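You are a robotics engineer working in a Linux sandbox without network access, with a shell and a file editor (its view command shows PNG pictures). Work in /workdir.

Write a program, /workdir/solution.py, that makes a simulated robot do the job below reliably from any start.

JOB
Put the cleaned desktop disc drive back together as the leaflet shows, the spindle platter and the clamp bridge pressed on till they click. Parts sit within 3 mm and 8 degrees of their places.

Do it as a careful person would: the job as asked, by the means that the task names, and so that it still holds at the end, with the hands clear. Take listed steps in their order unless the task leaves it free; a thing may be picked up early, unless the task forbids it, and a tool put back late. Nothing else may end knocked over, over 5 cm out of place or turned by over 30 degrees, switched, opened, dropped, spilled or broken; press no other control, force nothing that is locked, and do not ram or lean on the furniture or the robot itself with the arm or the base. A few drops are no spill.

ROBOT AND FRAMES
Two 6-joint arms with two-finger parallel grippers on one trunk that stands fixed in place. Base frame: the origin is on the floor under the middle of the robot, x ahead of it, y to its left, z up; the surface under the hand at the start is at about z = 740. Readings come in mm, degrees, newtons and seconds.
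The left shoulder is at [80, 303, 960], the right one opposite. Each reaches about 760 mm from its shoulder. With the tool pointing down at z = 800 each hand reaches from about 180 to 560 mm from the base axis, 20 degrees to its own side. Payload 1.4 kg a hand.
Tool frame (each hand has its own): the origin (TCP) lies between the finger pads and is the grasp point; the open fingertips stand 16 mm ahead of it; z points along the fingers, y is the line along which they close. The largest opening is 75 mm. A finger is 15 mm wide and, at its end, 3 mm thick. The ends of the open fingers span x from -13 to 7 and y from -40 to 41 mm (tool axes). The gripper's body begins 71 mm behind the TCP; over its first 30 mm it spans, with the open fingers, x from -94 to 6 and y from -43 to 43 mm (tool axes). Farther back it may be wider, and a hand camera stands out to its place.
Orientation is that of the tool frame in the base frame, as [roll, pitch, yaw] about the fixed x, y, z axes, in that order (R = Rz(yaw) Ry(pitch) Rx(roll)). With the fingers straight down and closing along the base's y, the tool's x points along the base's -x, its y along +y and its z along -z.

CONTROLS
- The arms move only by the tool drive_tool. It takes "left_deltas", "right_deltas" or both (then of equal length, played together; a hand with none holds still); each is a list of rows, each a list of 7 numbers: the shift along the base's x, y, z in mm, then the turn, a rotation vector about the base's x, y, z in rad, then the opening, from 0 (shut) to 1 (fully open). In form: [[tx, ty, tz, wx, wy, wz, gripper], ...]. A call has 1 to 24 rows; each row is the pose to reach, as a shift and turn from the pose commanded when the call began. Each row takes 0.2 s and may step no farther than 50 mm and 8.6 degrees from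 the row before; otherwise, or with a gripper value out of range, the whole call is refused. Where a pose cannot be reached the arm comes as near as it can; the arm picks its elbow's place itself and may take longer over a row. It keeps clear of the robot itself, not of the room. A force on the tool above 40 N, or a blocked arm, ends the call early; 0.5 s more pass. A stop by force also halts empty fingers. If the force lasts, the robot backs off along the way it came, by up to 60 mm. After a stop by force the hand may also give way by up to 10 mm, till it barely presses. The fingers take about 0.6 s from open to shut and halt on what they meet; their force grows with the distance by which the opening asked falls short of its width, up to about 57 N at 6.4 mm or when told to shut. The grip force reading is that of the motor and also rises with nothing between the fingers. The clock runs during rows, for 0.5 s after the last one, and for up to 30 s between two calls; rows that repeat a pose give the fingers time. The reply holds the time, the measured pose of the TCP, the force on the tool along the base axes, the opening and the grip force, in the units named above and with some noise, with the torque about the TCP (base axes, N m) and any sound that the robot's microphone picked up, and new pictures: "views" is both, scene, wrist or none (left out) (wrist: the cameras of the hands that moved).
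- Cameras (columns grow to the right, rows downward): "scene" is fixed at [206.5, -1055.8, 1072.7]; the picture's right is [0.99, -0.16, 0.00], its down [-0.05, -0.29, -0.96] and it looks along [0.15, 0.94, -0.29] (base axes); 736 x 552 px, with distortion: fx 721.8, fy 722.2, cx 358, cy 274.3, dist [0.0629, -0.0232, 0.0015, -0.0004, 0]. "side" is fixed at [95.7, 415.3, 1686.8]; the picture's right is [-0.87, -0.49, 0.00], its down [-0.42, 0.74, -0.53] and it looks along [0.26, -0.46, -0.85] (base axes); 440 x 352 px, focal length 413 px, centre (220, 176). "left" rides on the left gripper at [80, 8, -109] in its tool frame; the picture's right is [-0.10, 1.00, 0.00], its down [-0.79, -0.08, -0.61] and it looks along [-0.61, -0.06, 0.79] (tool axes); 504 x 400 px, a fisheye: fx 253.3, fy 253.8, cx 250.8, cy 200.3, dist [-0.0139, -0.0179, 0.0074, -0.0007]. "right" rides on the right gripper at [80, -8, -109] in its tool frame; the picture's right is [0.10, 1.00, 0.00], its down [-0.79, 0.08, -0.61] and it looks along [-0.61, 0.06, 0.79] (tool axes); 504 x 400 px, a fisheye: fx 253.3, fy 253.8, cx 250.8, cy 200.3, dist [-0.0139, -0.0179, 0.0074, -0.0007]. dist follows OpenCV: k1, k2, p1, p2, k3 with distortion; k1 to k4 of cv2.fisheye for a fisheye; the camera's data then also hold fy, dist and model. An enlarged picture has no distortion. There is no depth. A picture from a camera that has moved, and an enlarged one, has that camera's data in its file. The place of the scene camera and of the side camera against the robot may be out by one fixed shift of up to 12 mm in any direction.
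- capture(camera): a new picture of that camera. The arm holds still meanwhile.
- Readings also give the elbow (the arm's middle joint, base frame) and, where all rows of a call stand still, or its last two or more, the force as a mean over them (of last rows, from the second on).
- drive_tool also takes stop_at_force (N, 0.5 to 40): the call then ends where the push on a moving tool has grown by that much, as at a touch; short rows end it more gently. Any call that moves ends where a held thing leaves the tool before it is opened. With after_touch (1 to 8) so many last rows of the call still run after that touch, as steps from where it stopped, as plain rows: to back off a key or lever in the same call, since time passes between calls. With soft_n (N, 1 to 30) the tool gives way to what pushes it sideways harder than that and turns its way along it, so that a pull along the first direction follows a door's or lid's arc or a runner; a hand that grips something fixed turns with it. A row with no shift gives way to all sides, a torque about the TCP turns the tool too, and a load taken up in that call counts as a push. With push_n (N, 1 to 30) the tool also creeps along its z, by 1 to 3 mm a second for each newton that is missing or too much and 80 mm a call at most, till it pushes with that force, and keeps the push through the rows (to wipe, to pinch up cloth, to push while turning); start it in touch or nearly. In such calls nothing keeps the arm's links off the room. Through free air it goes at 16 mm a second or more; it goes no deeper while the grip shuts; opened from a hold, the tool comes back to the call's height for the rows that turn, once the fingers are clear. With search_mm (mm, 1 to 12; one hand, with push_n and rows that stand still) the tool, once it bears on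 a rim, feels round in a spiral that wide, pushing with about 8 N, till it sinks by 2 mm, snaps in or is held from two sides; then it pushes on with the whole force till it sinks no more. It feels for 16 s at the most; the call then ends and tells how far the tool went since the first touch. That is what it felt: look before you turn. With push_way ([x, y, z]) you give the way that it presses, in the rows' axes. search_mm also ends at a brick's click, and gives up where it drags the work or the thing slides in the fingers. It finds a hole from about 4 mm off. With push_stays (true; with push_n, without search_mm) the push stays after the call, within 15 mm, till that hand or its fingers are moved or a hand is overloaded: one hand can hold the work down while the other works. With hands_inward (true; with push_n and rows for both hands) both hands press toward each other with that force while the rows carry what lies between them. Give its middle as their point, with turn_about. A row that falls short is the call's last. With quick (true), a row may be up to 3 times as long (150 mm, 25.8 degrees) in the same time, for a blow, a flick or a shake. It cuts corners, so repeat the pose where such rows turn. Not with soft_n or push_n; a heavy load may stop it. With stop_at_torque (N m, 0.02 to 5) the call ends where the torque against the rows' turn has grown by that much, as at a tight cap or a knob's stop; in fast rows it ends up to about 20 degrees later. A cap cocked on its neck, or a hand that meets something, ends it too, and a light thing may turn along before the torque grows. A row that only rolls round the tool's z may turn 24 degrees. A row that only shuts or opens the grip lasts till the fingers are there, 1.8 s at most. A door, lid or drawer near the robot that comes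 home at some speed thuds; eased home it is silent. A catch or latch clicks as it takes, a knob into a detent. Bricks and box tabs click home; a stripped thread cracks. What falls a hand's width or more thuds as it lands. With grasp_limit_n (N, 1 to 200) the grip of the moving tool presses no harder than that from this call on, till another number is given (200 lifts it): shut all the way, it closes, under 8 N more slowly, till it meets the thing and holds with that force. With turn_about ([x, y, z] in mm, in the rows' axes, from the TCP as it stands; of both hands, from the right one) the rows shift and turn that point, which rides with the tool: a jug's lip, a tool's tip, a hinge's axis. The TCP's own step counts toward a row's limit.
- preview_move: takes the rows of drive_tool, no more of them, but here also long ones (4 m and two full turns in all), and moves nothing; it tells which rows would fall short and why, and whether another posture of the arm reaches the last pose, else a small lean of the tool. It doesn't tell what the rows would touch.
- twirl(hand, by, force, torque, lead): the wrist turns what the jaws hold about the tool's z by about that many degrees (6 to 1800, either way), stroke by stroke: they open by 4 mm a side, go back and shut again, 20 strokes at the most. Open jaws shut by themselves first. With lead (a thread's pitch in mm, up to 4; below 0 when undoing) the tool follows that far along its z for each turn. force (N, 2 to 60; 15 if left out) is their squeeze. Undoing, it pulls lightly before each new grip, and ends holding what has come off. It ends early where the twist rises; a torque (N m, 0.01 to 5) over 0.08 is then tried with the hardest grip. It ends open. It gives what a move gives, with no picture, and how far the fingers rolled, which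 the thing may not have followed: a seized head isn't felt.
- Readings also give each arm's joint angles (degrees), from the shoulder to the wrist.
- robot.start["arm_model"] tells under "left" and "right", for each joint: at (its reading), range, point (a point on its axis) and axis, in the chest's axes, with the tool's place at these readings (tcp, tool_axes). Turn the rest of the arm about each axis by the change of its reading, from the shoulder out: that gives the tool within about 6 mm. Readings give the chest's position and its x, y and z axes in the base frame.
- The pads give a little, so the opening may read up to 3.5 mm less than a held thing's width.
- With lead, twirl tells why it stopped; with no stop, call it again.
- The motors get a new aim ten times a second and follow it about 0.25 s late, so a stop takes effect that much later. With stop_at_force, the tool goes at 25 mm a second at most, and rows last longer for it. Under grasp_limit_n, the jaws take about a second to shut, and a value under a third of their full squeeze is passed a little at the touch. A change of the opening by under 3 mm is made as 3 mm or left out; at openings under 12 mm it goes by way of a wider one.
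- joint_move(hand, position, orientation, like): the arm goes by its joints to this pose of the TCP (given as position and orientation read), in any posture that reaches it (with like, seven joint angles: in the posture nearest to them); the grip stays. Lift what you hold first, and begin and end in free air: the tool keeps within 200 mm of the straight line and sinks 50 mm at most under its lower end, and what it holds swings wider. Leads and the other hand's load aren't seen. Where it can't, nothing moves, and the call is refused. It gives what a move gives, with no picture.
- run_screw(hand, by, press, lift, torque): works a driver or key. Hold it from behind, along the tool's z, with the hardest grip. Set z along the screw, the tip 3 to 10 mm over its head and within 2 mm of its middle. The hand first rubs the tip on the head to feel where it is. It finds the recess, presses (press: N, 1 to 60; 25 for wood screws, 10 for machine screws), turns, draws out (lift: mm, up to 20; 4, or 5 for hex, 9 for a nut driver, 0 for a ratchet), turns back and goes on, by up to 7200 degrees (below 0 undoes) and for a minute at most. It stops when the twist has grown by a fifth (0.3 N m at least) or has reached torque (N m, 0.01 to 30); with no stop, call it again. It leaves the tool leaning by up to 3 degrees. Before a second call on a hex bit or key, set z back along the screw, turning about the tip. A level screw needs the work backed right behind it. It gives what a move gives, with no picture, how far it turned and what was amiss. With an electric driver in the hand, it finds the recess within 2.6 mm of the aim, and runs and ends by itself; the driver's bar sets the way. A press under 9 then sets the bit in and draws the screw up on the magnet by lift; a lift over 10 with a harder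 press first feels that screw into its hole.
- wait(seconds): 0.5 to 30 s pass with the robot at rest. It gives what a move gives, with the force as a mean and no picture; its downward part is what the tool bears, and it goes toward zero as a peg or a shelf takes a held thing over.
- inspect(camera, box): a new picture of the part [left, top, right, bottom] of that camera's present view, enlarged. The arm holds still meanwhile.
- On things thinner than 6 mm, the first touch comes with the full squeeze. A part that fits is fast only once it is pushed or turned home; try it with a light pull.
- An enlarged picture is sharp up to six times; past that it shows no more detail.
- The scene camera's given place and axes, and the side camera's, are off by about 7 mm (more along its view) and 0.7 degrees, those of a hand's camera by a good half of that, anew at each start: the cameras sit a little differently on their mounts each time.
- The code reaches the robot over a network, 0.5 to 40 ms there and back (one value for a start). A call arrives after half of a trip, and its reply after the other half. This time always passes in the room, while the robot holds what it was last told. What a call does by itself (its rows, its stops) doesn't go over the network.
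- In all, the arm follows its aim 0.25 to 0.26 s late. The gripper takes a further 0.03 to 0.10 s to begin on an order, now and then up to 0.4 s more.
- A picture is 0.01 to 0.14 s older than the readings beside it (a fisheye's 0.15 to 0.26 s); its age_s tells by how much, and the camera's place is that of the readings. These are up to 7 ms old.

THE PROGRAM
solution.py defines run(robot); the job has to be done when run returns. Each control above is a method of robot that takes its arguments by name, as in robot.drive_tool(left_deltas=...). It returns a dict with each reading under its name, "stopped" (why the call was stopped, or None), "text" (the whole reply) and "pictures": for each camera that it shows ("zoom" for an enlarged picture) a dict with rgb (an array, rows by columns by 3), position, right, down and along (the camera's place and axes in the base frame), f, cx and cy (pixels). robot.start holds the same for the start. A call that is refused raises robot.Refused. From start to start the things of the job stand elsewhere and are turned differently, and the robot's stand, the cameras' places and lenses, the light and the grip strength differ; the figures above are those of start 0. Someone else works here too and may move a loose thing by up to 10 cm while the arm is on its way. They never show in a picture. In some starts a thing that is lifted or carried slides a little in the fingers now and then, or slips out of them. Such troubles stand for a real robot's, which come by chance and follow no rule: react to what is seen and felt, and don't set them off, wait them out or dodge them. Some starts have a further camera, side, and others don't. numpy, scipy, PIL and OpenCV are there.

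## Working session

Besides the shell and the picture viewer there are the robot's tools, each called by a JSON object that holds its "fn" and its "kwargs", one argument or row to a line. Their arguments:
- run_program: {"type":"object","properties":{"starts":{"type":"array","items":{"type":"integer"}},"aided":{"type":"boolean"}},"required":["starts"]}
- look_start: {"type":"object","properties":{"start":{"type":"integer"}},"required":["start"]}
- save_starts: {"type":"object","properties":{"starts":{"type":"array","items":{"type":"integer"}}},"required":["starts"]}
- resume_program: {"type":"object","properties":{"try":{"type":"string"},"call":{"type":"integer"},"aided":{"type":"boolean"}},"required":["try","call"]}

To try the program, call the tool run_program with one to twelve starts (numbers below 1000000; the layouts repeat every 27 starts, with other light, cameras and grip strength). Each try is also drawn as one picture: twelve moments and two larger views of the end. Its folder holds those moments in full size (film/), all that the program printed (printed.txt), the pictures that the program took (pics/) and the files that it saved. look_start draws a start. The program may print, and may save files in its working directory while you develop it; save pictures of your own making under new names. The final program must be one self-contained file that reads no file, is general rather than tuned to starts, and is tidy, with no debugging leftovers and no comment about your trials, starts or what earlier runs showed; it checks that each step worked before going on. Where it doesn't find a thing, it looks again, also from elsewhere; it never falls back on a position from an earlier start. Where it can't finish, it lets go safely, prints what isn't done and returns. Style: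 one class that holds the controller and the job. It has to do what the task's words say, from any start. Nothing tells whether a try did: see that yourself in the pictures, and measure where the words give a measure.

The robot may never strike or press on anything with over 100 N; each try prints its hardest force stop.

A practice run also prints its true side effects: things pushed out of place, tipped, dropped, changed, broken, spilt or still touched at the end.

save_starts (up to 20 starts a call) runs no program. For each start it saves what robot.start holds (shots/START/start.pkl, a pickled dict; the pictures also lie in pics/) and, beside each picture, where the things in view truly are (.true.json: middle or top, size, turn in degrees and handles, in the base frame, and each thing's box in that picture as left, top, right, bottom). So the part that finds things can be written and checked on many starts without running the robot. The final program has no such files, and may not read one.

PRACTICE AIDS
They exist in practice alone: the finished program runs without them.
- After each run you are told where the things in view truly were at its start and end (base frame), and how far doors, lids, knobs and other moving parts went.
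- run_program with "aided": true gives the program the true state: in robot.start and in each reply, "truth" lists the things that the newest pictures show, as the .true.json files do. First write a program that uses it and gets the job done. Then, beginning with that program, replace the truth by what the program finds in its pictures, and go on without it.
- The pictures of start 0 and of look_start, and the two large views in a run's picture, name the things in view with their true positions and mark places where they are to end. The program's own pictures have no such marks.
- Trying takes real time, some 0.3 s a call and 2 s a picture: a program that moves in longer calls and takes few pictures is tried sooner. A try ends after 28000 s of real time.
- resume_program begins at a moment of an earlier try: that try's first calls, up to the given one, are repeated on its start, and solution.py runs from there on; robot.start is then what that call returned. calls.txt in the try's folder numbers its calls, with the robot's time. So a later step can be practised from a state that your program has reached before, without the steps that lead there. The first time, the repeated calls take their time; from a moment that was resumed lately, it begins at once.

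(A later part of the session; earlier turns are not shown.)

```bash
cd /workdir && cat src/e_space.py src/e_spot.py src/f_core.py
```

```text
# ---------------------------------------------------------------- room for the gripper

TIGHT, ROOMY, WIDE = 1.5, 5.0, 13.0
FINGER_GAP, HOVER = 4.5, 32.0
TILTS = (-10, 0, 10, 20, 28, 35, 41, 46, 50)
DOWNWARD = pose(axes=np.diag([-1.0, 1.0, -1.0]))


def reliefs_of(body):
    """Height maps of a model with 1 mm cells, widened by each of the three margins."""
    corner = np.floor(body.low[:2]) - WIDE - 2
    x, y = np.mgrid[corner[0]:body.high[0] + WIDE + 3, corner[1]:body.high[1] + WIDE + 3]
    rays = unit(np.c_[x.ravel(), y.ravel(), np.full(x.size, -1e5)])
    drops = np.concatenate([cast_on_model(body, np.array([0, 0, 1e5]), part)[0] * -part[:, 2]
                            for part in np.array_split(rays, len(rays) // 2000 + 1)])
    heights = np.maximum(1e5 - drops, -1e3).reshape(x.shape).astype(np.float32)
    return Record(corner=corner, maps={margin: cv2.dilate(heights, round_mask(margin)) for margin in (TIGHT, ROOMY, WIDE)})


def round_mask(radius):
    steps = np.arange(-int(radius), int(radius) + 1)
    return (np.hypot(steps, steps[:, None]) <= radius).astype(np.uint8)


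def cell_values(grid, cells):
    cells = np.rint(cells).astype(int)
    return grid[np.clip(cells[..., 0], 0, grid.shape[0] - 1), np.clip(cells[..., 1], 0, grid.shape[1] - 1)]


def gaps_over(reliefs, place, points, margin):
    """How far points are above a part that stands at this place."""
    local = apply(inverse(place), points)
    return local[..., 2] - cell_values(reliefs.maps[margin], local[..., :2] - reliefs.corner)


@functools.lru_cache(maxsize=None)
def gripper_points(opening):
    """Points on the underside of the gripper and its camera, in the tool's frame."""
    points = []
    for z in np.r_[15.5:-12:-3, -16:-51:-6]:
        back = np.interp(-z, [-16, 30, 50], [-6, -52, -94])
        thick = np.interp(-z, [-16, 10, 30, 50], [2.9, 7.4, 15.4, 21])
        for x in np.linspace(back, 6, 4 if z > 15 else 3):
            points += [(x, side * (opening / 2 + t), z) for side in (-1, 1) for t in (0, thick)]
    points += [(x, y, -53) for x in np.linspace(-96, 8, 8) for y in np.linspace(-60, 60, 9)]
    points += [(80 + 0.79 * v - 0.61 * w, u, -109 + 0.61 * v + 0.79 * w)
               for u in np.linspace(-32, 32, 5) for v in (-22, 0, 22) for w in (-24, 0)]
    return np.array(points)


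def tool_for_grip(grip, yaw, tilt):
    """The tool's pose on a part, leaning by tilt degrees about the closing line."""
    sine, cosine = np.sin(np.radians(tilt)), np.cos(np.radians(tilt))
    corner = 6.5 * np.sign(tilt) * (1 - max(0, 1 - abs(tilt) / 45) / cosine)
    ahead = corner * cosine - 16 * sine
    below = 16 * cosine + 6.5 * abs(sine) - 0.8 * abs(sine * cosine)
    return pose(grip.point, yaw=yaw) @ pose((ahead, 0, below), rotation([0, -np.radians(tilt), 0])) @ DOWNWARD


def grasps_of(kind):
    """All grasps of a kind of part, and the families of those that hold it in the same way."""
    grasps, families = [], {}
    for number, grip in enumerate(kind.grips):
        opening = min(75.0, grip.width + 2 * FINGER_GAP)
        points = np.vstack([gripper_points(opening), gripper_points(grip.width + 4)[:60]])
        for tilt, turn in itertools.product(TILTS, range(0, 360, 180 if kind.turns else 12)):
            tool = tool_for_grip(grip, grip.across + 90 + turn, tilt)
            if gaps_over(kind.reliefs, np.eye(4), apply(tool, gripper_points(opening)), TIGHT).min() > 0:
                families.setdefault((number, tilt, turn if kind.turns else 0), []).append(len(grasps))
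                closing = np.r_[tool[:3, 1], 0, 0, 0]
                grasps.append(Record(tool=tool, points=apply(tool, points), tilt=tilt, width=grip.width,
                                     upset=spread(0.5, (1, 1, 2)) + 2 * np.outer(closing, closing),
                                     level=grip.point[2], opening=opening, cost=grip.cost + ((tilt - 5) / 35) ** 2))
    return grasps, [np.array(family) for family in families.values()]


def levelled(place, height):
    """The pose stood upright at a height."""
    return pose((*place[:2, 3], height), yaw=yaw_of(place))


def thinned(tools, shift=33, turn=6.5):
    """Few enough of a path's poses to drive it at a good pace."""
    kept = [tools[0]]
    for tool, ahead in zip(tools[1:], tools[2:]):
        step = step_between(kept[-1], ahead)
        if np.linalg.norm(step[:3]) > shift or np.degrees(np.linalg.norm(step[3:])) > turn:
            kept.append(tool)
    return kept + [tools[-1]]


def paced(tools, shift, turn):
    """The poses after the first, filled in so that no step is longer than shift mm or turn degrees."""
    path = []
    for first, second in zip(tools, tools[1:]):
        run, spin = second[:3, 3] - first[:3, 3], rotation_vector(second[:3, :3] @ first[:3, :3].T)
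        count = int(max(np.linalg.norm(run) / shift, np.degrees(np.linalg.norm(spin)) / turn)) + 1
        path += [pose(first[:3, 3] + run * share, rotation(spin * share) @ first[:3, :3])
                 for share in np.arange(1, count + 1) / count]
    return path


# ---------------------------------------------------------------- spotting parts in a wide picture

BENCH_LOW, BENCH_HIGH = np.array([170.0, -690.0]), np.array([840.0, 690.0])
TABLE, LIGHT, BLACKISH, REDDISH = range(4)
# Hues, as blue over red and green over both, with their classes: table, grey, red, orange, yellow, green, blue.
HUES = np.array([(0.5, 0.05, TABLE), (0.08, 0.02, LIGHT), (-0.3, -0.22, REDDISH), (-0.9, -0.42, REDDISH),
                 (-0.6, 0.0, 4), (-1.2, 0.14, 4), (-0.6, 0.24, 5), (-1.2, 0.5, 5), (0.25, 0.35, 6), (1.0, 0.02, 7)])


def colour_classes(logs, darkest_grey, lightest_black):
    """One layer for each class of colour, from log colours that are balanced on the table."""
    red, green, blue = np.moveaxis(logs, -1, 0)[..., None]
    distance = (blue - red - HUES[:, 0]) ** 2 + 3 * (green - (red + blue) / 2 - HUES[:, 1]) ** 2
    layers = HUES[distance.argmin(-1), 2:] == np.arange(8)
    layers[..., BLACKISH] = (logs.mean(-1) < lightest_black) & (layers[..., LIGHT] | layers[..., TABLE])
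    layers[..., :BLACKISH] &= logs.mean(-1, keepdims=True) > darkest_grey
    return layers


def classify(rgb):
    """The classes of colour in a wide picture, after evening out its light on the table."""
    image = cv2.GaussianBlur(rgb.astype(np.float32), (0, 0), 0.7)
    bluish = (image[..., 2] > 1.2 * image[..., 0] + 5) & (image[..., 2] > image[..., 1])
    if bluish.any():
        image *= TABLE_BLUE / np.median(image[bluish], axis=0)
    logs = np.log(image + DARK_LEVEL)
    table = colour_classes(logs, 4.2, 0)[..., TABLE:TABLE + 1].astype(np.float32)
    excess = table * (logs - np.log(np.add(TABLE_BLUE, DARK_LEVEL))).astype(np.float32)
    light = cv2.GaussianBlur(excess, (0, 0), 16) / (cv2.GaussianBlur(table, (0, 0), 16)[..., None] + 0.03)
    return colour_classes(logs - light, 4.3, 4.6)


def bench_points(cell, height):
    x, y = np.mgrid[BENCH_LOW[0]:BENCH_HIGH[0]:cell, BENCH_LOW[1]:BENCH_HIGH[1]:cell]
    return np.dstack([x, y, np.full(x.shape, height)])


def from_above(layers, lens, camera, points):
    """A wide picture's layers at a grid of points; empty where the view is too flat."""
    pixels = fisheye_pixels(lens, apply(inverse(camera), points.reshape(-1, 3))).reshape(*points.shape[:2], 2)
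    pixels[unit(points - camera[:3, 3])[..., 2] > -0.47] = -9
    return cv2.remap(layers.astype(np.float32), (pixels - 0.5).astype(np.float32), None, cv2.INTER_LINEAR)


def stencils_of(scene, cell, yaws):
    """For each yaw, where each class of colour lies on and around some models seen from above."""
    half = int((scene[0][0].radius + 12) / cell)
    x, y = np.mgrid[-half:half + 1, -half:half + 1] * cell
    rays, stencils = unit(np.c_[x.ravel(), y.ravel(), np.full(x.size, -1e4)]), []
    for yaw in yaws:
        _, logs, owner = cast([(body, pose((0, 0, -1e4), yaw=yaw) @ place) for body, place in scene], rays)
        image = cv2.GaussianBlur(np.exp(logs).reshape(*x.shape, 3), (0, 0), 2.6 / cell)
        layers = colour_classes(np.log(image), 4.65, 4.65)
        outside = ndimage.distance_transform_edt(~ndimage.binary_fill_holes(owner.reshape(x.shape) >= 0))
        layers[..., TABLE] = (outside > 1.5) & (outside < 4.5)
        stencils.append(cv2.GaussianBlur(layers.astype(np.float32), (0, 0), 0.7) ** 2 * layers)
    return stencils


def likeness(layers, stencil):
    """How well a stencil's colours are all found, around each cell of the layers."""
    areas = stencil.sum((0, 1))
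    shares = np.sqrt(areas) * (areas > max(2.5, 0.015 * areas.sum()))
    total = 0
    for layer in np.flatnonzero(shares):
        found = cv2.filter2D(layers[..., layer], -1, stencil[..., layer] / areas[layer], borderType=cv2.BORDER_CONSTANT)
        total = total + shares[layer] / shares.sum() * np.log(0.05 + 0.95 * np.maximum(found, 0))
    return np.exp(total)


def spot(layers, lens, camera, kind, scene):
    """Scored places at which a wide picture may show a kind of part; scene holds it and what sits on it."""
    cell, rest = np.clip(kind.body.radius / 14, 1.5, 5), TABLE_Z + kind.rest
    points = bench_points(cell, rest + 0.6 * kind.body.high[2])
    above = from_above(layers, lens, camera, points)
    yaws = range(0, 360 // len(kind.turns), 15) if kind.turns else [0]
    scores = np.array([likeness(above, stencil) for stencil in stencils_of(scene, cell, yaws)])
    best = scores.max(0)
    peaks = np.argwhere((best > 0.5) & (best == ndimage.maximum_filter(best, int(1.5 * kind.body.radius / cell))))
    return [Record(kind=kind, score=best[i, j], place=pose((*points[i, j, :2], rest), yaw=yaws[scores[:, i, j].argmax()]))
            for i, j in peaks]


# ---------------------------------------------------------------- the controller

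UP = np.array([0.0, 0.0, 1.0])
ON_TABLE = spread((2, 2, 0.3), (0.3, 0.3, 2))
SLID = spread(2.5, 5)
ANYWHERE = spread((500, 500, 0), (0, 0, 90))
MAP_CELL = 4
# The tool's x, z and tilt for a view of the bench, and the x that is then in the middle of it.
NEAR_VIEW, FAR_VIEW = (345, 950, 0, 340), (490, 975, 26, 620)


class Thing(Record):
    __eq__, __ne__, __hash__ = object.__eq__, object.__ne__, object.__hash__


class Setback(Exception):
    """A step did not go as it should."""


class DriveAssembly:
    """Finds the parts, keeps an estimate of them and of the arms' errors, and builds the drive."""

    def __init__(self, robot):
        self.robot, self.reply = robot, robot.start
        self.kinds = {kind.name: kind for kind in drive_parts()}
        for kind in self.kinds.values():
            kind.reliefs = reliefs_of(kind.body)
            kind.grasps, kind.families = grasps_of(kind)
        self.doubt = np.zeros((0, 0))
        self.arms = [self.new_arm('left', 1), self.new_arm('right', -1)]
        self.things = [self.new_thing(kind) for kind in self.kinds.values() for _ in kind.seats or 'a']
        self.chassis = self.things[0]
        self.shots = []
        self.bare = np.zeros(bench_points(MAP_CELL, 0).shape[:2], bool)
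        self.tall = np.zeros(self.bare.shape)

    # ------------------------------------------------------------ the estimate

    def new_block(self, covariance):
        self.doubt = block_diag(self.doubt, covariance)
        return np.arange(len(self.doubt) - len(covariance), len(self.doubt))

    def new_arm(self, hand, side):
        start = self.robot.start
        links = links_of(start['arm_model'][hand], np.array(start['chest position']))
        tool, lens = read_tool(start, hand), start['pictures'][hand]
        joints = backward(links, tool)[0]
        return Record(hand=hand, side=side, links=links, lens=lens, mount=inverse(tool) @ camera_place(lens),
                      errors=np.zeros(len(ARM_DOUBTS)), block=self.new_block(first_doubt(links, joints)),
                      joints=joints, motors=joints, aim=joints, looked_from=joints, opening=75.0,
                      width=start[hand + '_grip_width'], load=None)

    def new_thing(self, kind):
        return Thing(kind=kind, pose=np.eye(4), holder=None, block=self.new_block(ANYWHERE), seat=None, lost=True,
                     match=0)

    def present(self, *but):
        """The things whose places are known, apart from these and what rides on them."""
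        def counts(item):
            return not isinstance(item, Thing) or not item.lost and item not in but and counts(item.holder)
        return [thing for thing in self.things if counts(thing)]

    def reset(self, thing, holder, place, covariance):
        """Start a thing's estimate afresh at a place in the base frame, riding on holder."""
        thing.holder, thing.pose = holder, inverse(self.where(holder)) @ place
        self.doubt[thing.block, :] = self.doubt[:, thing.block] = 0
        self.loosen(thing, covariance)

    def attach(self, thing, holder):
        """Let a thing ride on another holder from now on, keeping what is known of its place."""
        place = self.where(thing)
        change = adjoint(inverse(place)) @ (self.influence(thing) - self.influence(holder))
        thing.holder, thing.pose = holder, inverse(self.where(holder)) @ place
        self.doubt[thing.block, :] = change @ self.doubt
        self.doubt[:, thing.block] = self.doubt @ change.T

    def loosen(self, thing, covariance):
        count = 6 if thing.kind.turns else 5
        self.doubt[np.ix_(thing.block[:count], thing.block[:count])] += covariance[:count, :count]

    def where(self, item):
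        """The pose of an arm's tool or of a thing in the base frame."""
        if item is None:
            return np.eye(4)
        if hasattr(item, 'hand'):
            return tool_at(item, item.joints)
        return self.where(item.holder) @ item.pose

    def camera(self, arm, joints=None):
        return nudged(tool_at(arm, arm.joints if joints is None else joints) @ arm.mount, arm.errors[MOUNT])

    def influence(self, item):
        """How each number of the estimate moves an item, as steps in the base frame."""
        steps = np.zeros((6, len(self.doubt)))
        if hasattr(item, 'hand'):
            tool = self.where(item)
            changed = [tool_at(item, item.joints, item.errors + 1e-4 * way) for way in np.eye(len(item.errors))]
            steps[:, item.block] = adjoint(tool) @ np.array([step_between(tool, c) for c in changed]).T / 1e-4
        elif item is not None:
            steps = self.influence(item.holder)
            steps[:, item.block] += adjoint(self.where(item))
        return steps

    def sighting(self, arm, item):
        """An item's pose in an arm's camera, and how each number of the estimate changes it."""
        camera, place = self.camera(arm), self.where(item)
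        steps = self.influence(item) - self.influence(arm)
        steps[:, arm.block[MOUNT]] -= adjoint(camera)
        return inverse(camera) @ place, adjoint(inverse(place)) @ steps

    def surprise(self, arm, item, found):
        """By how many standard deviations a fit differs from what was expected."""
        expected, slope = self.sighting(arm, item)
        information = found.information + 1e-4 * np.eye(6)
        miss = step_between(expected, found.place) + np.linalg.solve(information, found.pull)
        return np.sqrt(miss @ np.linalg.solve(slope @ self.doubt @ slope.T + found.bias + np.linalg.inv(information), miss))

    def absorb(self, arm, item, found):
        """Correct the estimate by a fit (an iterated Kalman step)."""
        damping = np.linalg.inv(np.eye(6) + found.information @ found.bias)
        information, pull = damping @ found.information, damping @ found.pull
        done = np.zeros(len(self.doubt))
        for last in (False, True):
            expected, slope = self.sighting(arm, item)
            gain = self.doubt @ slope.T @ np.linalg.inv(np.eye(6) + information @ slope @ self.doubt @ slope.T)
            step = gain @ (information @ (step_between(expected, found.place) + slope @ done) + pull) - done
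            if last:
                self.doubt -= gain @ information @ slope @ self.doubt
            carry = self.correct(step)
            done, self.doubt = carry @ (done + step), carry @ (self.doubt + self.doubt.T) @ carry.T / 2

    def correct(self, step):
        """Shift the estimate by a step; gives the matrix that carries errors over into the things' new axes."""
        carry = np.eye(len(step))
        for arm in self.arms:
            arm.errors += step[arm.block]
        for thing in self.things:
            change = nudged(np.eye(4), step[thing.block])
            thing.pose = thing.pose @ change
            carry[np.ix_(thing.block, thing.block)] = adjoint(inverse(change))
        return carry

    def forget_play(self, arm):
        """The play in an arm is another after each move."""
        travel = joint_travel(arm.joints, arm.looked_from)
        keep = np.exp(-travel / 40) * (1 - 0.02 * min(1.0, travel))
        play = arm.block[PLAY]
        arm.errors[PLAY] *= keep
        self.doubt[play, :] *= keep
        self.doubt[:, play] *= keep
        self.doubt[play, play] += (1 - keep ** 2) * ARM_DOUBTS[PLAY] ** 2
        arm.looked_from = arm.joints

    # ------------------------------------------------------------ looking

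    def zoom(self, arm, box):
        picture = self.robot.inspect(camera=arm.hand, box=[int(v) for v in box])['pictures']['zoom']
        follow(arm, backward(arm.links, camera_place(picture) @ inverse(arm.mount))[0])
        self.forget_play(arm)
        return view_of(picture)

    def zoom_on(self, arm, points, border=8):
        """An enlarged picture that shows these points of the base frame."""
        size = np.array(arm.lens['rgb'].shape[1::-1])
        pixels = np.clip(fisheye_pixels(arm.lens, apply(inverse(self.camera(arm)), points)), 0, size)
        half = np.clip(np.ptp(pixels, axis=0).max() / 2 + border, 32, 125)
        middle = np.clip((pixels.min(0) + pixels.max(0)) / 2, half, size - half)
        return self.zoom(arm, np.r_[middle - half, middle + half])

    def scene_for(self, arm, but):
        """Everything known, apart from one item, as models in an arm's camera."""
        back = inverse(self.camera(arm))
        scene = [(thing.kind.body, back @ self.where(thing)) for thing in self.present() if thing is not but]
        return scene + [(gripper_model(arm.width), back @ self.where(arm))] * (but is not arm)

    def fit_item(self, arm, view, item, extra=0, yaws=(0,)):
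        """Fit an item's model to a picture; None if it does not show there."""
        body = gripper_model(arm.width) if item is arm else item.kind.body
        expected, slope = self.sighting(arm, item)
        covariance = 1.5 * slope @ self.doubt @ slope.T + spread(0.7, 0.5) + extra
        found = fit(view, body, expected, covariance, self.scene_for(arm, item), yaws)
        return found if found and found.match > (0.72 if item is arm else item.kind.match) else None

    def measure(self, arm, view, thing, upset):
        """Correct the estimate by what a picture shows of a thing that may have been upset by so much."""
        found = self.fit_item(arm, view, thing, upset)
        if found:
            if self.surprise(arm, thing, found) > 4.5:
                self.loosen(thing, upset)
            self.absorb(arm, thing, found)
        return bool(found)

    def look(self, arm, thing, upset=ON_TABLE, focus=None):
        """Take a close look at a thing, or at the given points of it; tells whether it showed."""
        self.forget_play(arm)
        expected, slope = self.sighting(arm, thing)
        unsure = np.sqrt(np.linalg.eigvalsh((slope @ self.doubt @ slope.T + upset)[:3, :3])[-1])
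        points = apply(self.where(thing), thing.kind.body.points) if focus is None else focus
        view = self.zoom_on(arm, points, 6 + 2 * unsure / np.linalg.norm(expected[:3, 3]) * arm.lens['f'])
        return self.measure(arm, view, thing, upset)

    def look_at_fingers(self, arm):
        tips = apply(self.where(arm), [(0, side * (arm.width / 2 + 8), z) for side in (-1, 1) for z in (16, -25)])
        found = self.fit_item(arm, self.zoom_on(arm, tips, 15), arm)
        if found:
            self.absorb(arm, arm, found)
        return bool(found)
```

```bash
cd /workdir && cat src/g_move.py src/h_find.py src/i_plan.py src/j_handle.py
```

```text
    # ------------------------------------------------------------ moving

    def send(self, arm, readings, passing=(), **options):
        """Drive through tool poses as the arm reads them; tells whether the call ran to its end."""
        origin = forward(arm.links, arm.aim)
        rows = [[*(step[:3, 3] - origin[:3, 3]).tolist(), *rotation_vector(step[:3, :3] @ origin[:3, :3].T).tolist(),
                 arm.opening / 75] for step in readings]
        self.reply = self.robot.drive_tool(**{arm.hand + '_deltas': rows}, **options)
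        whole = not self.reply['stopped'] and 'out of reach' not in self.reply['text']
        for motors in [*passing, backward(arm.links, read_tool(self.reply, arm.hand))[0]]:
            follow(arm, motors)
        arm.aim = backward(arm.links, readings[-1])[0] if whole else arm.motors
        arm.width = self.reply[arm.hand + '_grip_width']
        return whole

    def go(self, arm, tools, pace=35, hold=2, touching=False):
        """Drive the tool through true poses; in free air, learn how far the arm sags from its aim."""
        path = joints_for(arm, np.array(paced([self.where(arm), *tools], pace, 7)))[0]
        motors, aims = aims_along(arm, np.clip(path, *arm.links.limits.T))
        trust = 1 - 0.65 * np.exp(-joint_travel(arm.joints, path[-1]) / 12)
        readings = paced(forward(arm.links, np.vstack([arm.aim, aims])), 48, 8.4)
        readings += readings[-1:] * hold
        for first in range(0, len(readings), 24):
            if not self.send(arm, readings[first:first + 24], () if touching else motors[:-1]):
                if touching:
                    return
                raise Setback(f"the {arm.hand} arm was stopped ({self.reply['stopped'] or 'out of reach'})")
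        if not touching:
            arm.aim = arm.aim + trust * (arm.motors - motors[-1])

    def set_fingers(self, arm, opening, hold=2, **options):
        arm.opening = float(np.clip(opening, 0, 75))
        self.send(arm, [forward(arm.links, arm.aim)] * hold, **options)

    def settle(self, arm, target, tolerance):
        """Correct the tool's place until it is within a tolerance sideways."""
        for attempt in range(7):
            miss = target[:3, 3] - self.where(arm)[:3, 3]
            if np.hypot(*miss[:2]) < tolerance * (1 + 0.15 * attempt) and abs(miss[2]) < 1.5:
                break
            self.go(arm, [target], pace=8, hold=1)

    def rise(self, arm, height, pace=10):
        self.go(arm, [shifted(self.where(arm), UP * height)], pace=pace)

    def gaps(self, points, margin, but=()):
        """How far points are above the table and all that stands on it."""
        gaps = points[..., 2] - TABLE_Z - cell_values(self.tall, (points[..., :2] - BENCH_LOW) / MAP_CELL)
        low, high = points.reshape(-1, 3).min(0), points.reshape(-1, 3).max(0)
        for thing in self.present(*but):
            place, reach = self.where(thing), thing.kind.body.radius + margin + 5
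            if np.all((place[:2, 3] > low[:2] - reach) & (place[:2, 3] < high[:2] + reach)):
                gaps = np.minimum(gaps, gaps_over(thing.kind.reliefs, place, points, margin))
        return gaps

    def travel(self, arm, target, margin=18):
        """Rise, cross over everything in between and come down at the target."""
        goal = np.clip(joints_for(arm, target)[0], *arm.links.limits.T)
        tools = tool_at(arm, np.linspace(arm.joints, goal, int(joint_travel(goal, arm.joints) / 1.5) + 2))
        points = gripper_points(round(max(arm.width, arm.opening)))
        if arm.load:
            points = np.vstack([points, apply(arm.load.pose, outline(arm.load.kind.body, 1e3 * UP, 8)[0])])
        swept = points @ tools[:, :3, :3].transpose(0, 2, 1) + tools[:, None, :3, 3]
        levels = tools[:, 2, 3] + margin - self.gaps(swept, WIDE, [arm.load]).min(1)
        levels[[0, -1]] = np.maximum(levels[[0, -1]], tools[[0, -1], 2, 3])
        tools[:, 2, 3] = np.minimum(np.maximum.accumulate(levels), np.maximum.accumulate(levels[::-1])[::-1])
        self.go(arm, [*thinned(tools), target])

    def park(self, arm):
        """Move an arm up to its own side, out of the other's way."""
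        place = pose((290, arm.side * 400, 960), yaw=arm.side * 15) @ DOWNWARD
        if np.linalg.norm(step_between(self.where(arm), place)[:3]) > 40:
            self.travel(arm, place, margin=40)

    def call_on(self, arm):
        self.park(self.arms[arm.side > 0])

    # ------------------------------------------------------------ finding the parts

    def lookouts(self, aside=0):
        """The arms and tool poses from which the bench is searched, with the middle of each view."""
        return [Record(arm=arm, middle=np.array([ahead, arm.side * y + aside]),
                       tool=pose((x, arm.side * y + aside, z), rotation([0, -np.radians(tilt), 0])) @ DOWNWARD)
                for arm in self.arms
                for (x, z, tilt, ahead), y in ((NEAR_VIEW, 130), (FAR_VIEW, 130), (FAR_VIEW, 400), (NEAR_VIEW, 400))]

    def hidden(self, arm):
        """Where the gripper and its load fill an arm's wide picture."""
        rays, tool = fisheye_rays(arm.lens, 4), inverse(self.camera(arm)) @ self.where(arm)
        scene = [(gripper_model(arm.width), tool)] + ([(arm.load.kind.body, tool @ arm.load.pose)] if arm.load else [])
        covered = (cast(scene, rays.reshape(-1, 3))[2] >= 0).reshape(rays.shape[:2])
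        return np.kron(ndimage.binary_dilation(covered, iterations=3), np.ones((4, 4), bool))

    def assembly(self, thing):
        """A thing and all that rides on it, as models in its own frame."""
        return [(thing.kind.body, np.eye(4))] + [(body, rider.pose @ place) for rider in self.things
                                                 if rider.holder is thing for body, place in self.assembly(rider)]

    def scan(self, arm):
        """Take a wide picture, and a close look at whatever in it may be a part."""
        layers = classify(self.robot.capture(camera=arm.hand)['pictures'][arm.hand]['rgb'])
        layers[self.hidden(arm)] = False
        self.shots.append(Record(arm=arm, joints=arm.joints, layers=layers[..., [TABLE, REDDISH]]))
        for kind in sorted(self.kinds.values(), key=lambda kind: -kind.body.radius):
            loose = [thing for thing in self.things if thing.kind is kind and thing.holder is None]
            if loose:
                camera = self.camera(arm)
                spots = spot(layers, arm.lens, camera, kind, self.assembly(loose[0]))
                guesses = [inverse(camera) @ each.place for each in sorted(spots, key=lambda each: -each.score)]
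                for guess in [g for g in guesses if not self.screened(arm, apply(g, kind.body.centre), loose)][:len(loose) + 1]:
                    self.examine(arm, loose, guess)

    def screened(self, arm, point, but):
        """Whether a known thing lies between an arm's camera and a point in its frame."""
        back = inverse(self.camera(arm))
        scene = [(thing.kind.body, back @ self.where(thing)) for thing in self.present(*but)]
        return cast(scene, unit(point)[None])[0][0] < np.linalg.norm(point) + 8

    def examine(self, arm, candidates, guess):
        """Look closely at a place in an arm's camera where one of these like things seems to be."""
        def distance(thing):
            expected, slope = self.sighting(arm, thing)
            miss = step_between(expected, guess)[:3]
            return miss @ np.linalg.solve((slope @ self.doubt @ slope.T + vague)[:3, :3], miss)

        kind, sight = candidates[0].kind, np.r_[inverse(guess)[:3, 3], 0, 0, 0]
        vague = spread(2 + kind.body.radius / 20, (3, 3, 5)) + 0.035 ** 2 * np.outer(sight, sight)
        thing = min((thing for thing in candidates if not thing.lost and distance(thing) < 16), key=distance,
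                    default=next((thing for thing in candidates if thing.lost), None))
        if thing is None:
            return
        view = self.zoom_on(arm, apply(self.camera(arm) @ guess, kind.body.points), 12)
        if thing.lost:
            guesses = [guess @ pose(yaw=yaw) for yaw in (range(0, 360 // len(kind.turns), 90) if kind.turns else [0])]
        else:
            expected, slope = self.sighting(arm, thing)
            guesses = [pose(guess[:3, 3], expected[:3, :3])]
            vague[3:, 3:] = (1.5 * slope @ self.doubt @ slope.T + spread(0, 0.5))[3:, 3:]
        back = inverse(self.camera(arm))
        around = [(other.kind.body, back @ self.where(other)) for other in self.present(thing)]
        around.append((gripper_model(arm.width), back @ self.where(arm)))
        fits = [fit(view, kind.body, guess, vague, around + [(body, guess @ place) for body, place in self.assembly(thing)[1:]])
                for guess in guesses]
        found = max((each for each in fits if each), key=lambda each: each.match, default=None)
        self.note(arm, view, thing, found)
        if found and found.match > max(kind.match, 0.65):
            self.enter(arm, thing, found)

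    def enter(self, arm, thing, found):
        """Take a fit from afar into the estimate; if it contradicts a poorer one, it replaces that."""
        sight, poor = np.r_[inverse(found.place)[:3, 3], 0, 0, 0], 1 + 3 * (found.match < 0.9) * (thing.kind.slant > 1)
        found.bias = found.bias + poor ** 2 * (spread(0.5, 0.7) + 0.007 ** 2 * np.outer(sight, sight))
        if thing.lost or self.surprise(arm, thing, found) > 7:
            if not thing.lost and found.match < thing.match:
                return
            self.reset(thing, None, levelled(self.camera(arm) @ found.place, TABLE_Z + thing.kind.rest),
                       ANYWHERE + thing.kind.lie)
            thing.lost, thing.match = False, found.match
        self.absorb(arm, thing, found)

    def note(self, arm, view, thing, found):
        pass

    def footprint(self, thing, margin):
        """The cells of the bench's map that a thing covers."""
        return gaps_over(thing.kind.reliefs, self.where(thing), bench_points(MAP_CELL, TABLE_Z - 100), margin) < 0

    def map_bench(self):
        """Work out where the table is bare, or would be without the parts, and where something tall may stand."""
        points = bench_points(MAP_CELL, TABLE_Z)
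        seen = np.max([from_above(shot.layers, shot.arm.lens, self.camera(shot.arm, shot.joints), points)
                       for shot in self.shots], axis=0)
        pink = ndimage.binary_opening(seen[..., 1] > 0.5, round_mask(5))
        self.bare |= seen[..., 0] > 0.9
        low = self.bare | ndimage.binary_dilation(pink, iterations=3)
        for thing in self.present():
            if thing.holder is None:
                covered = self.footprint(thing, WIDE)
                low |= covered
                if thing.pose[2, 3] < TABLE_Z + 2 and tilt_of(thing.pose) < 2:
                    self.bare |= covered & ~pink
        unknown = ndimage.binary_opening(~low & (points[..., 0] > 520), round_mask(5))
        self.tall = ndimage.maximum_filter(np.minimum(1.8 * MAP_CELL * np.cumsum(unknown, axis=0), 280), 3)

    def survey(self):
        """Look over the whole bench with both hands, and once more from other places if a part is missing."""
        for aside in (0, -70):
            for lookout in self.lookouts(aside):
                if not aside or any(thing.lost for thing in self.things):
                    self.scan_from(lookout)
                    self.look_at_fingers(lookout.arm)
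        self.map_bench()

    def scan_from(self, lookout):
        self.call_on(lookout.arm)
        self.travel(lookout.arm, lookout.tool, margin=60)
        self.scan(lookout.arm)

    def search(self, thing, views):
        """Look for a lost thing from up to so many lookouts around its last place; tells whether it was found."""
        last = self.where(thing)[:2, 3]
        lookouts = [lookout for aside in (0, -70, 60) for lookout in self.lookouts(aside) if not lookout.arm.load]
        for lookout in sorted(lookouts, key=lambda lookout: np.linalg.norm((lookout.middle - last) * [1, 0.5]))[:views]:
            if thing.lost:
                self.scan_from(lookout)
        self.map_bench()
        return not thing.lost

    # ------------------------------------------------------------ choosing grasps

    def posture_costs(self, arm, kind, places):
        """The cost of each grasp of a kind at each of these places, clearance aside."""
        tools = np.asarray(places)[..., None, :, :] @ np.array([grasp.tool for grasp in kind.grasps])
        raised = tools.copy()
        raised[..., 2, 3] += HOVER
        return (np.maximum(posture_cost(arm, tools), posture_cost(arm, raised))
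                + [grasp.cost / 2 for grasp in kind.grasps])

    def grasp_costs(self, arm, thing, place, but=()):
        """The cost of each grasp of a thing at a place; infinite where the gripper has no room."""
        costs = self.posture_costs(arm, thing.kind, place)
        usable = np.flatnonzero(np.isfinite(costs))
        if len(usable):
            points = apply(place, np.array([thing.kind.grasps[index].points for index in usable]))
            tight, roomy = (self.gaps(points, margin, [thing, *but]).min(1) for margin in (TIGHT, ROOMY))
            costs[usable] += np.where(tight < -0.5, np.inf, np.where(roomy < -0.5, 0.8, 0))
        return costs

    def best_transfer(self, thing, source, goal, but=()):
        """The cheapest way for one arm to take a thing from source to goal, or None."""
        best = None
        for arm in self.arms:
            taking = self.grasp_costs(arm, thing, source, but)
            if np.isfinite(taking).any():
                giving = self.grasp_costs(arm, thing, goal, but)
                for family in thing.kind.families:
                    first, second = family[taking[family].argmin()], family[giving[family].argmin()]
                    cost = taking[first] + giving[second]
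                    if cost < (best.cost if best else np.inf):
                        best = Record(cost=cost, arm=arm, take=thing.kind.grasps[first],
                                      give=thing.kind.grasps[second], goal=goal)
        return best

    # ------------------------------------------------------------ taking and putting down

    def pick(self, arm, thing, grasp):
        """Take a thing up."""
        def target():
            return self.where(thing) @ grasp.tool

        arm.opening = grasp.opening
        self.travel(arm, shifted(target(), UP * HOVER))
        if not self.look(arm, thing):
            raise Setback(f'the {thing.kind.name} is not where it was')
        self.go(arm, [shifted(target(), UP * (thing.kind.body.high[2] - grasp.level + 5))], pace=10)
        if not self.look(arm, thing):
            raise Setback(f'the {thing.kind.name} is not where it was')
        self.settle(arm, shifted(target(), UP * (thing.kind.body.high[2] - grasp.level + 4)), 1.5)
        self.go(arm, [shifted(target(), UP * 0.5)], pace=5, hold=1)
        self.settle(arm, target(), 2)
        self.forget_play(arm)
        self.attach(thing, arm)
        self.loosen(thing, grasp.upset)
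        self.set_fingers(arm, max(0, grasp.width - thing.kind.pinch), hold=4, grasp_limit_n=200)
        arm.load = thing
        self.rise(arm, 25, pace=6)
        if not self.look(arm, thing, SLID):
            raise Setback(f'the {thing.kind.name} is not in the hand')

    def tool_for(self, thing, goal, grasp):
        """Where the tool must be for the thing that it holds to be at goal."""
        if thing.kind.turns is None:
            twist = grasp.tool[:3, :3] @ thing.pose[:3, :3]
            goal = goal @ pose(yaw=np.degrees(np.arctan2(twist[1, 0] - twist[0, 1], twist[0, 0] + twist[1, 1])))
        return goal @ inverse(thing.pose)

    def let_go(self, arm):
        arm.load = None
        self.set_fingers(arm, arm.width + 8, hold=3, grasp_limit_n=200)

    def set_down(self, arm, thing, goal, grasp):
        """Stand the held thing on the table."""
        self.travel(arm, shifted(self.tool_for(thing, goal, grasp), UP * 15))
        self.look(arm, thing, SLID)
        target = self.tool_for(thing, goal, grasp)
        self.go(arm, [shifted(target, UP * 5)], pace=5, hold=1)
        self.go(arm, [shifted(target, UP * -2.5)], pace=2.5, hold=1, touching=True)
        self.reset(thing, None, levelled(self.where(thing), TABLE_Z), ON_TABLE)
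        self.let_go(arm)
        self.rise(arm, HOVER)
        if not self.look(arm, thing):
            raise Setback(f'the {thing.kind.name} does not stand where it was put')

    def insert(self, arm, thing, base, seat, grasp):
        """Bring the held thing over its seat on base and let it down onto it."""
        kind = thing.kind

        def target(height):
            return shifted(self.tool_for(thing, self.where(base) @ seat, grasp), UP * height)

        def offset():
            return self.where(thing)[:3, 3] - (self.where(base) @ seat)[:3, 3]

        def look():
            around = apply(self.where(base) @ seat, [(x, y, 5) for x in (-50, 50) for y in (-50, 50)])
            self.look(arm, thing, SLID)
            view = self.zoom_on(arm, around)
            for other in self.things:
                if other is base or other.kind.name in ('chassis', 'deck', 'pickup') and other.seat is not None:
                    self.measure(arm, view, other, spread(0.3, 0.3))

        self.travel(arm, target(kind.entry + 16))
        look()
        for attempt in range(4):
            self.go(arm, [target(kind.entry + 4)], pace=6)
            look()
            self.settle(arm, target(kind.entry + 2.5), 0.7)
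            print('  entry', offset(), kind.entry)
            self.go(arm, [target(kind.entry - 6.5)], pace=2, touching=True)
            print('  plunge', offset(), self.reply[arm.hand + '_wrist_force'])
            look()
            print('  seen  ', offset(), fmt(step_between(self.where(base) @ seat, self.where(thing))))
            if offset()[2] < kind.entry - 2.5:
                break
        self.go(arm, [target(-2.5)], pace=3, touching=True)
        print('  down', offset(), self.reply[arm.hand + '_wrist_force'])
        return target, offset
```

```bash
cd /workdir && cat dev/debug.py dev/x3.py dev/x8.py dev/e1.py dev/env.py dev/build.py dev/sub.py dev/truth.py dev/m.sh; ls runs
```

```text
import time, pickle
np.set_printoptions(precision=1,suppress=True,linewidth=190)
NAMES={'drive chassis':'chassis','controller board':'board','rubber damper':'damper','motor deck':'deck','laser pickup':'pickup','large gear':'white gear','small gear':'red gear','medium gear':'yellow gear','disc loader':'loader','clamp disc':'clamp','spindle platter':'platter','clamp bridge':'bridge'}
def truth_pose(t):
    zc=t['centre'][2]-t['size'][2]/2 if t['tilt'] else t['foot_top_z'][0]
    return pose([t['centre'][0],t['centre'][1],zc],yaw=t['yaw'])
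def fmt(e): return '%s %s'%(e[:3],np.degrees(e[3:]))
_LOG=[]
def log(*a):
    if not _LOG: _LOG.append(open('log.txt','w'))
    _print(*a,file=_LOG[0],flush=True)
_print=print
def say(*a): log(*a); _print(*a)
print=log
_fit=fit; _last=[None]
def fit(*a,**k):
    _last[0]=_fit(*a,**k); return _last[0]
class Debug(DriveAssembly):
    count=0; verbose=True; log=[]; t0=time.time(); save=True; calls=0
    def fit_item(self,arm,view,item,*a,**k):
        expected,slope=self.sighting(arm,item)
        r=super().fit_item(arm,view,item,*a,**k); f=_last[0]; name='fingers' if item is arm else item.kind.name
        self.show(arm,view,name,f,'none' if not f else 'm=%.2f n=%d s=%.1f %s%s'%(f.match,f.support,self.surprise(arm,item,f),fmt(step_between(expected,f.place)),'' if r else ' REJECT'))
        if f and Debug.keep: Debug.log.append(dict(n=Debug.count,hand=arm.hand,name=name,joints=arm.joints,place=f.place,information=f.information,match=f.match,expected=expected,f=view.f,centre=view.centre,held=getattr(item,'holder',None) is arm,scene=[(t.kind.name,inverse(self.camera(arm))@self.where(t)) for t in self.things if t is not item],tool=inverse(self.camera(arm))@self.where(arm),width=arm.width,jpg=cv2.imencode('.jpg',view.image[...,::-1].astype(np.uint8),[1,95])[1]))
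        return r
    keep=False
    def show(self,arm,view,name,f,text):
        Debug.count+=1
        if Debug.save:
            im=(255*(view.image[...,::-1]/255)**.75).astype(np.uint8).copy()
            if f:
                for p,m,w in zip(project(view,apply(f.place,f.edges.points)),f.miss,f.weight):
                    cv2.circle(im,tuple(np.rint(p*16).astype(int)),14,(0,255,0) if abs(m)<1 and w>0.05*f.weight.max() else (0,0,255),-1,cv2.LINE_AA,4)
            cv2.imwrite('f%03d_%s.jpg'%(Debug.count,name.replace(' ','')),im,[1,85])
        if self.verbose: log('   f%03d %s %s'%(Debug.count,arm.hand[0],name),text)
    def note(self,arm,view,thing,f):
        self.show(arm,view,thing.kind.name,f,'spot none' if not f else 'spot %s m=%.2f n=%d at %s'%('NEW' if thing.lost else 's=%.1f'%self.surprise(arm,thing,f),f.match,f.support,(self.camera(arm)@f.place)[:3,3]))
    entries=[]
    def enter(self,arm,thing,f):
        Debug.entries.append((arm.hand,arm.joints,self.things.index(thing),dict(place=f.place,information=f.information,pull=f.pull,bias=f.bias,match=f.match))); super().enter(arm,thing,f)
    def absorb(self,arm,item,f):
        if item is arm: Debug.entries.append((arm.hand,arm.joints,-1,dict(place=f.place,information=f.information,pull=f.pull,bias=f.bias,match=f.match)))
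        super().absorb(arm,item,f)
    def versus_truth(self):
        out=[]
        for t in self.robot.start.get('truth',[]):
            if t['name'] in NAMES:
                c=[x for x in self.named(NAMES[t['name']]) if not x.lost]; T=truth_pose(t)
                x=min(c,key=lambda x:np.linalg.norm(self.where(x)[:2,3]-T[:2,3]),default=None)
                if x is None: out.append(NAMES[t['name']]+' LOST'); continue
                d=self.where(x)[:3,3]-T[:3,3]; dy=(yaw_of(self.where(x))-t['yaw']+90*len(x.kind.turns or 'ab'))%180-90*len(x.kind.turns or 'ab') if 0 else ((yaw_of(self.where(x))-t['yaw']+180/len(x.kind.turns))%(360/len(x.kind.turns))-180/len(x.kind.turns) if x.kind.turns else 0)
                log('  truth',x.kind.name,d,'%.1f'%dy,'tilt %.1f/%s'%(tilt_of(self.where(x)),t['tilt']))
                if np.abs(d).max()>20 or abs(d[2])>4 or abs(dy)>4: out.append('%s %s %.0f'%(x.kind.name,d,dy))
        return out[:3]
    def send(self,arm,readings,*a,**k):
        r=super().send(arm,readings,*a,**k)
        extra=[l for l in self.reply['text'].split('\n') if not l.startswith(('left_','right_','chest','t:','left joints allow','right joints allow','stops so far','stopped in'))]
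        if extra or not r: log('   !',self.reply['stopped'],extra)
        return r
    def from_truth(self,truth=None):
        for t in truth or self.robot.start['truth']:
            if t['name'] in NAMES:
                x=next(x for x in self.named(NAMES[t['name']]) if x.lost); x.lost=False
                self.reset(x,None,truth_pose(t),spread((.5,.5,.3),(.3,.3,.5)) if not t['tilt'] else spread(3,6))
    def draw_map(self,name='map.png'):
        I=np.zeros((*self.bare.shape,3),np.uint8); I[self.bare]=(150,120,85); I[...,2]=np.maximum(I[...,2],np.minimum(255,(self.tall>0)*(100+self.tall/2)))
        for t in self.present(): I[self.footprint(t,TIGHT)]=t.kind.body.colours[0 if t.kind.name not in ('chassis',) and 'gear' not in t.kind.name else 1][::-1]
        cv2.imwrite(name,I[::-1,::-1])
    def state(self):
        return pickle.dumps({k:v for k,v in self.__dict__.items() if k not in('robot','reply')})
    def named(self,name): return [t for t in self.things if t.kind.name==name]
    def dump(self):
        if Debug.keep: pickle.dump(Debug.log,open('fits.pkl','wb'))
def run(robot):
    Debug.keep=True; PR=[]
    j=Debug(robot); j.from_truth(); ch=j.named('chassis')[0]
    first=[(t.pose[:2,3].copy(),t.kind.body.radius) for t in j.things if t.kind.name in('board','loader','bridge','deck')]
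    for arm in j.arms:
        j.look_at_fingers(arm)
        for n in ('board','bridge','loader','deck','chassis'):
            t=j.named(n)[0]; u=fisheye_pixels(arm.lens,apply(inverse(j.camera(arm)),t.pose[None,:3,3]))[0]
            if 30<u[0]<470 and 30<u[1]<290: j.look(arm,t)
    def refind(th):
        r=robot.capture(camera='scene')
        for t in r['truth']:
            if NAMES.get(t['name'])==th.kind.name and all(np.linalg.norm(j.where(o)[:2,3]-t['centre'][:2])>8 for o in j.named(th.kind.name) if o is not th):
                j.reset(th,None,truth_pose(t),spread((3,3,.5),(1,1,3))); log('refound',t)
    try:
      for kind in list(j.kinds.values())[1:]:
        for k,seat in enumerate(kind.seats):
          for attempt in range(3):
           try:
            base=j.named(kind.base)[0]; ch.seat=0
            if kind.name=='damper': kind.pinch=(0.6,1.0,1.4,1.8)[k]+0.3*attempt; kind.match=0.4
            cands=[t for t in j.named(kind.name) if t.seat is None]
            th=min(cands,key=lambda t:np.linalg.norm(t.pose[:2,3]-[380,-250]))
            def direct(src):
                opts=[(j.best_transfer(th,src,j.where(base)@seat@pose(yaw=y)),y) for y in (kind.turns or (0,))]
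                return min(((p,y) for p,y in opts if p),key=lambda e:e[0].cost,default=(None,0))
            p,y=direct(th.pose)
            if p is None or p.cost>4:
                spots=[(x,yy) for x in range(310,480,25) for yy in range(-400,400,25) if all(np.linalg.norm(np.array([x,yy])-c)>r+kind.body.radius+5 for c,r in first+[(j.where(t)[:2,3],t.kind.body.radius) for t in j.things if t is not th])]
                spots=sorted(spots,key=lambda s:np.hypot(s[0]-350,s[1]))[:8]; best=None
                for s_ in spots:
                    for yaw in range(0,360,30) if kind.turns else (0,):
                        mid=pose((*s_,TABLE_Z),yaw=yaw); a=j.best_transfer(th,th.pose,mid)
                        b=a and direct(mid)[0]
                        if b and (best is None or a.cost+b.cost<best[0]): best=(a.cost+b.cost,a)
                if best is None and p is None: say('NO WAY',kind.name); break
                if best:
                    a=best[1]; log('relay',kind.name,a.arm.hand,a.take.tilt,a.goal[:3,3],'%.1f'%best[0]); j.call_on(a.arm)
                    j.pick(a.arm,th,a.take); log('  pick',a.arm.width)
                    j.set_down(a.arm,th,a.goal,a.give); p,y=direct(th.pose)
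            log('==',kind.name,k,p.arm.hand,'tilt',p.take.tilt,'w',p.take.width,'cost %.1f'%p.cost,'t=%.0f'%j.reply['t'],'real %.0f'%(time.time()-Debug.t0)); j.call_on(p.arm); arm=p.arm
            j.pick(arm,th,p.take); log('  pick',kind.pinch,arm.width,j.reply[arm.hand+'_grasp_force'],fmt(step_between(inverse(p.take.tool),th.pose)))
            S=seat@pose(yaw=y); target,offset=j.insert(arm,th,base,S,p.give)
            if kind.clicks:
                T0=target(0)
                for d in range(10,111,10):
                    j.go(arm,[shifted(T0,-UP*d)],pace=200,hold=3,touching=True); F=j.reply[arm.hand+'_wrist_force']; log('  press',d,offset(),F)
                    PR.append(dict(hand=arm.hand,aim=arm.aim,q=arm.motors,F=F,M=j.reply[arm.hand+'_ft_torque'],links=arm.links,d=d,name=kind.name))
                    if 'snap' in j.reply['text'] or j.reply['stopped'] or F[2]>34: break
                say('  pressed',d,F,'snap' in j.reply['text'])
                j.go(arm,[target(-1)],pace=50,touching=True); log('  eased',offset())
            j.attach(th,base); j.loosen(th,spread((1,1,3),2)); j.loosen(ch,spread((1,1,0),(0,0,.5))); j.let_go(arm); j.rise(arm,HOVER)
            j.look(arm,base); j.look(arm,th,spread((2,2,4),4)); th.seat=k
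            say('  seated',kind.name,fmt(step_between(S,th.pose)),'t=%.0f'%j.reply['t'])
            break
           except Setback as e:
            say('SETBACK',e)
            for a in j.arms:
                if a.load: j.attach(a.load,None); j.let_go(a); j.rise(a,40)
            refind(th)
      for a in j.arms: j.park(a)
    finally: j.dump(); pickle.dump(PR,open('press.pkl','wb'))
def run(robot):
    j=Debug(robot)
    for a in j.arms: j.look_at_fingers(a)
    j.survey(); j.draw_map()
    say('lost',[t.kind.name for t in j.things if t.lost],'off',j.versus_truth(),'t=%.0f real %.0f'%(j.reply['t'],time.time()-Debug.t0))
    pickle.dump(dict(things=[(t.kind.name,t.pose,t.lost) for t in j.things],entries=Debug.entries,start={k:v for k,v in robot.start.items()},bare=j.bare,tall=j.tall,errors=[a.errors for a in j.arms],shots=[(s.arm.hand,s.joints,np.packbits(s.layers)) for s in j.shots]),open('survey.pkl','wb'))
exec(open('/workdir/dev/env.py').read())
def truth_pose(t):
    zc=t['centre'][2]-t['size'][2]/2 if t['tilt'] else t['foot_top_z'][0]
    return pose([t['centre'][0],t['centre'][1],zc],yaw=t['yaw'])
class Rb: pass
def replay(f,verbose=False):
    D=pickle.load(open(f,'rb')); r=Rb(); r.start=D['start']; j=DriveAssembly(r); S=[]
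    for hand,q,i,fd in D['entries']:
        arm=j.arms[hand=='right']; arm.joints=q; j.forget_play(arm); F=Record(**fd)
        if i<0: j.absorb(arm,arm,F); continue
        t=j.things[i]
        if not t.lost:
            if not t.kind.turns:
                e=j.sighting(arm,t)[0]; tw=F.place[:3,:3].T@e[:3,:3]; y=np.degrees(np.arctan2(tw[1,0]-tw[0,1],tw[0,0]+tw[1,1]))
            s=j.surprise(arm,t,F); S.append(s)
            if verbose and s>3: print(hand[0],t.kind.name,'%.1f m=%.2f'%(s,F.match),step_between(j.sighting(arm,t)[0],F.place)*[1,1,1,57,57,57])
        j.enter(arm,t,F)
    E=[]
    for t in r.start['truth']:
        if t['name'] in NAMES:
            T=truth_pose(t); c=[x for x in j.things if x.kind.name==NAMES[t['name']] and not x.lost]
            if c: E.append(min((x.pose[:3,3]-T[:3,3] for x in c),key=np.linalg.norm))
    E=np.array(E); print(f.split('/')[-2],'n',len(S),'surprise',np.percentile(S,[50,90,100]),'err',E.mean(0),E.std(0))
    if verbose:
        for a in j.arms: print(a.hand,'zeros',np.degrees(a.errors[ZEROS]),'sd',np.degrees(np.sqrt(np.diag(j.doubt)[a.block][ZEROS])),'base',a.errors[BASE]*[1,1,1,57,57,57],'gain',np.degrees(a.errors[GAINS]))
    return j
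if __name__=='__main__':
    for s in sys.argv[1:]: replay('/workdir/runs/022_start%s/survey.pkl'%s,True)
    if len(sys.argv)<2:
        for f in sorted(glob.glob('/workdir/runs/022_start*/survey.pkl')): replay(f)
import os,glob
exec(compile(''.join(open(f).read() for f in sorted(glob.glob('/workdir/src/[a-z]_*.py'))),'src','exec'))
exec(open('/workdir/dev/vis.py').read())
np.set_printoptions(precision=2,suppress=True,linewidth=190)
NAMES={'drive chassis':'chassis','controller board':'board','rubber damper':'damper','motor deck':'deck','laser pickup':'pickup','large gear':'white gear','small gear':'red gear','medium gear':'yellow gear','disc loader':'loader','clamp disc':'clamp','spindle platter':'platter','clamp bridge':'bridge'}
import sys,glob
src=''.join(open(f).read() for f in sorted(glob.glob('/workdir/src/[a-z]_*.py')))
for extra in sys.argv[1:]: src+='\n\n'+open('/workdir/dev/'+extra+'.py').read()
open('/workdir/solution.py','w').write(src); compile(src,'solution.py','exec'); print(len(src.splitlines()),'lines')
def sub(p,a,b,n=1):
    p='/workdir/'+p; s=open(p).read(); assert a in s,(p,a); open(p,'w').write(s.replace(a,b,n))
def cut(p,a,b,new):
    p='/workdir/'+p; s=open(p).read(); i=s.index(a); k=s.index(b,i) if b else len(s); open(p,'w').write(s[:i]+new+s[k:])
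import json,glob
def truth(s):
    out={}
    for f in sorted(glob.glob(f'/workdir/shots/{s}/pics/*.true.json')):
        for t in json.load(open(f))['things']:
            out[(t['name'],tuple(t['centre']))]=t
    return list(out.values())
#!/bin/bash
# m.sh run cols size n1 n2 ...
d=$(ls -d /workdir/runs/$1_start* | head -1); [ -d /workdir/runs/$1 ] && d=/workdir/runs/$1; c=$2; s=$3; shift 3; fs=""
for n in "$@"; do fs="$fs $(ls $d/f$(printf %03d $n)_*.jpg)"; done
python3 /workdir/dev/montage.py /workdir/view/a.png $c $s $s $fs
002_start1
004_start4
005_start0
006_start16
006_start26
007_start0
007_start15
007_start17
007_start23
007_start9
008_start6
009_start6
010_start6
011_start6
012_start21
013_start21
014_start1
014_start2
014_start3
014_start5
015_start2
015_start21
015_start3
016_start21
016_start3
016_start5
017_start2
018_start21
018_start26
018_start3
019_start21
019_start26
019_start9
020_start0
020_start1
021_start10
021_start11
021_start12
021_start13
021_start2
021_start3
021_start4
021_start5
021_start6
021_start7
021_start8
021_start9
022_start12
022_start14
022_start15
022_start16
022_start17
022_start18
022_start19
022_start20
022_start21
022_start3
```

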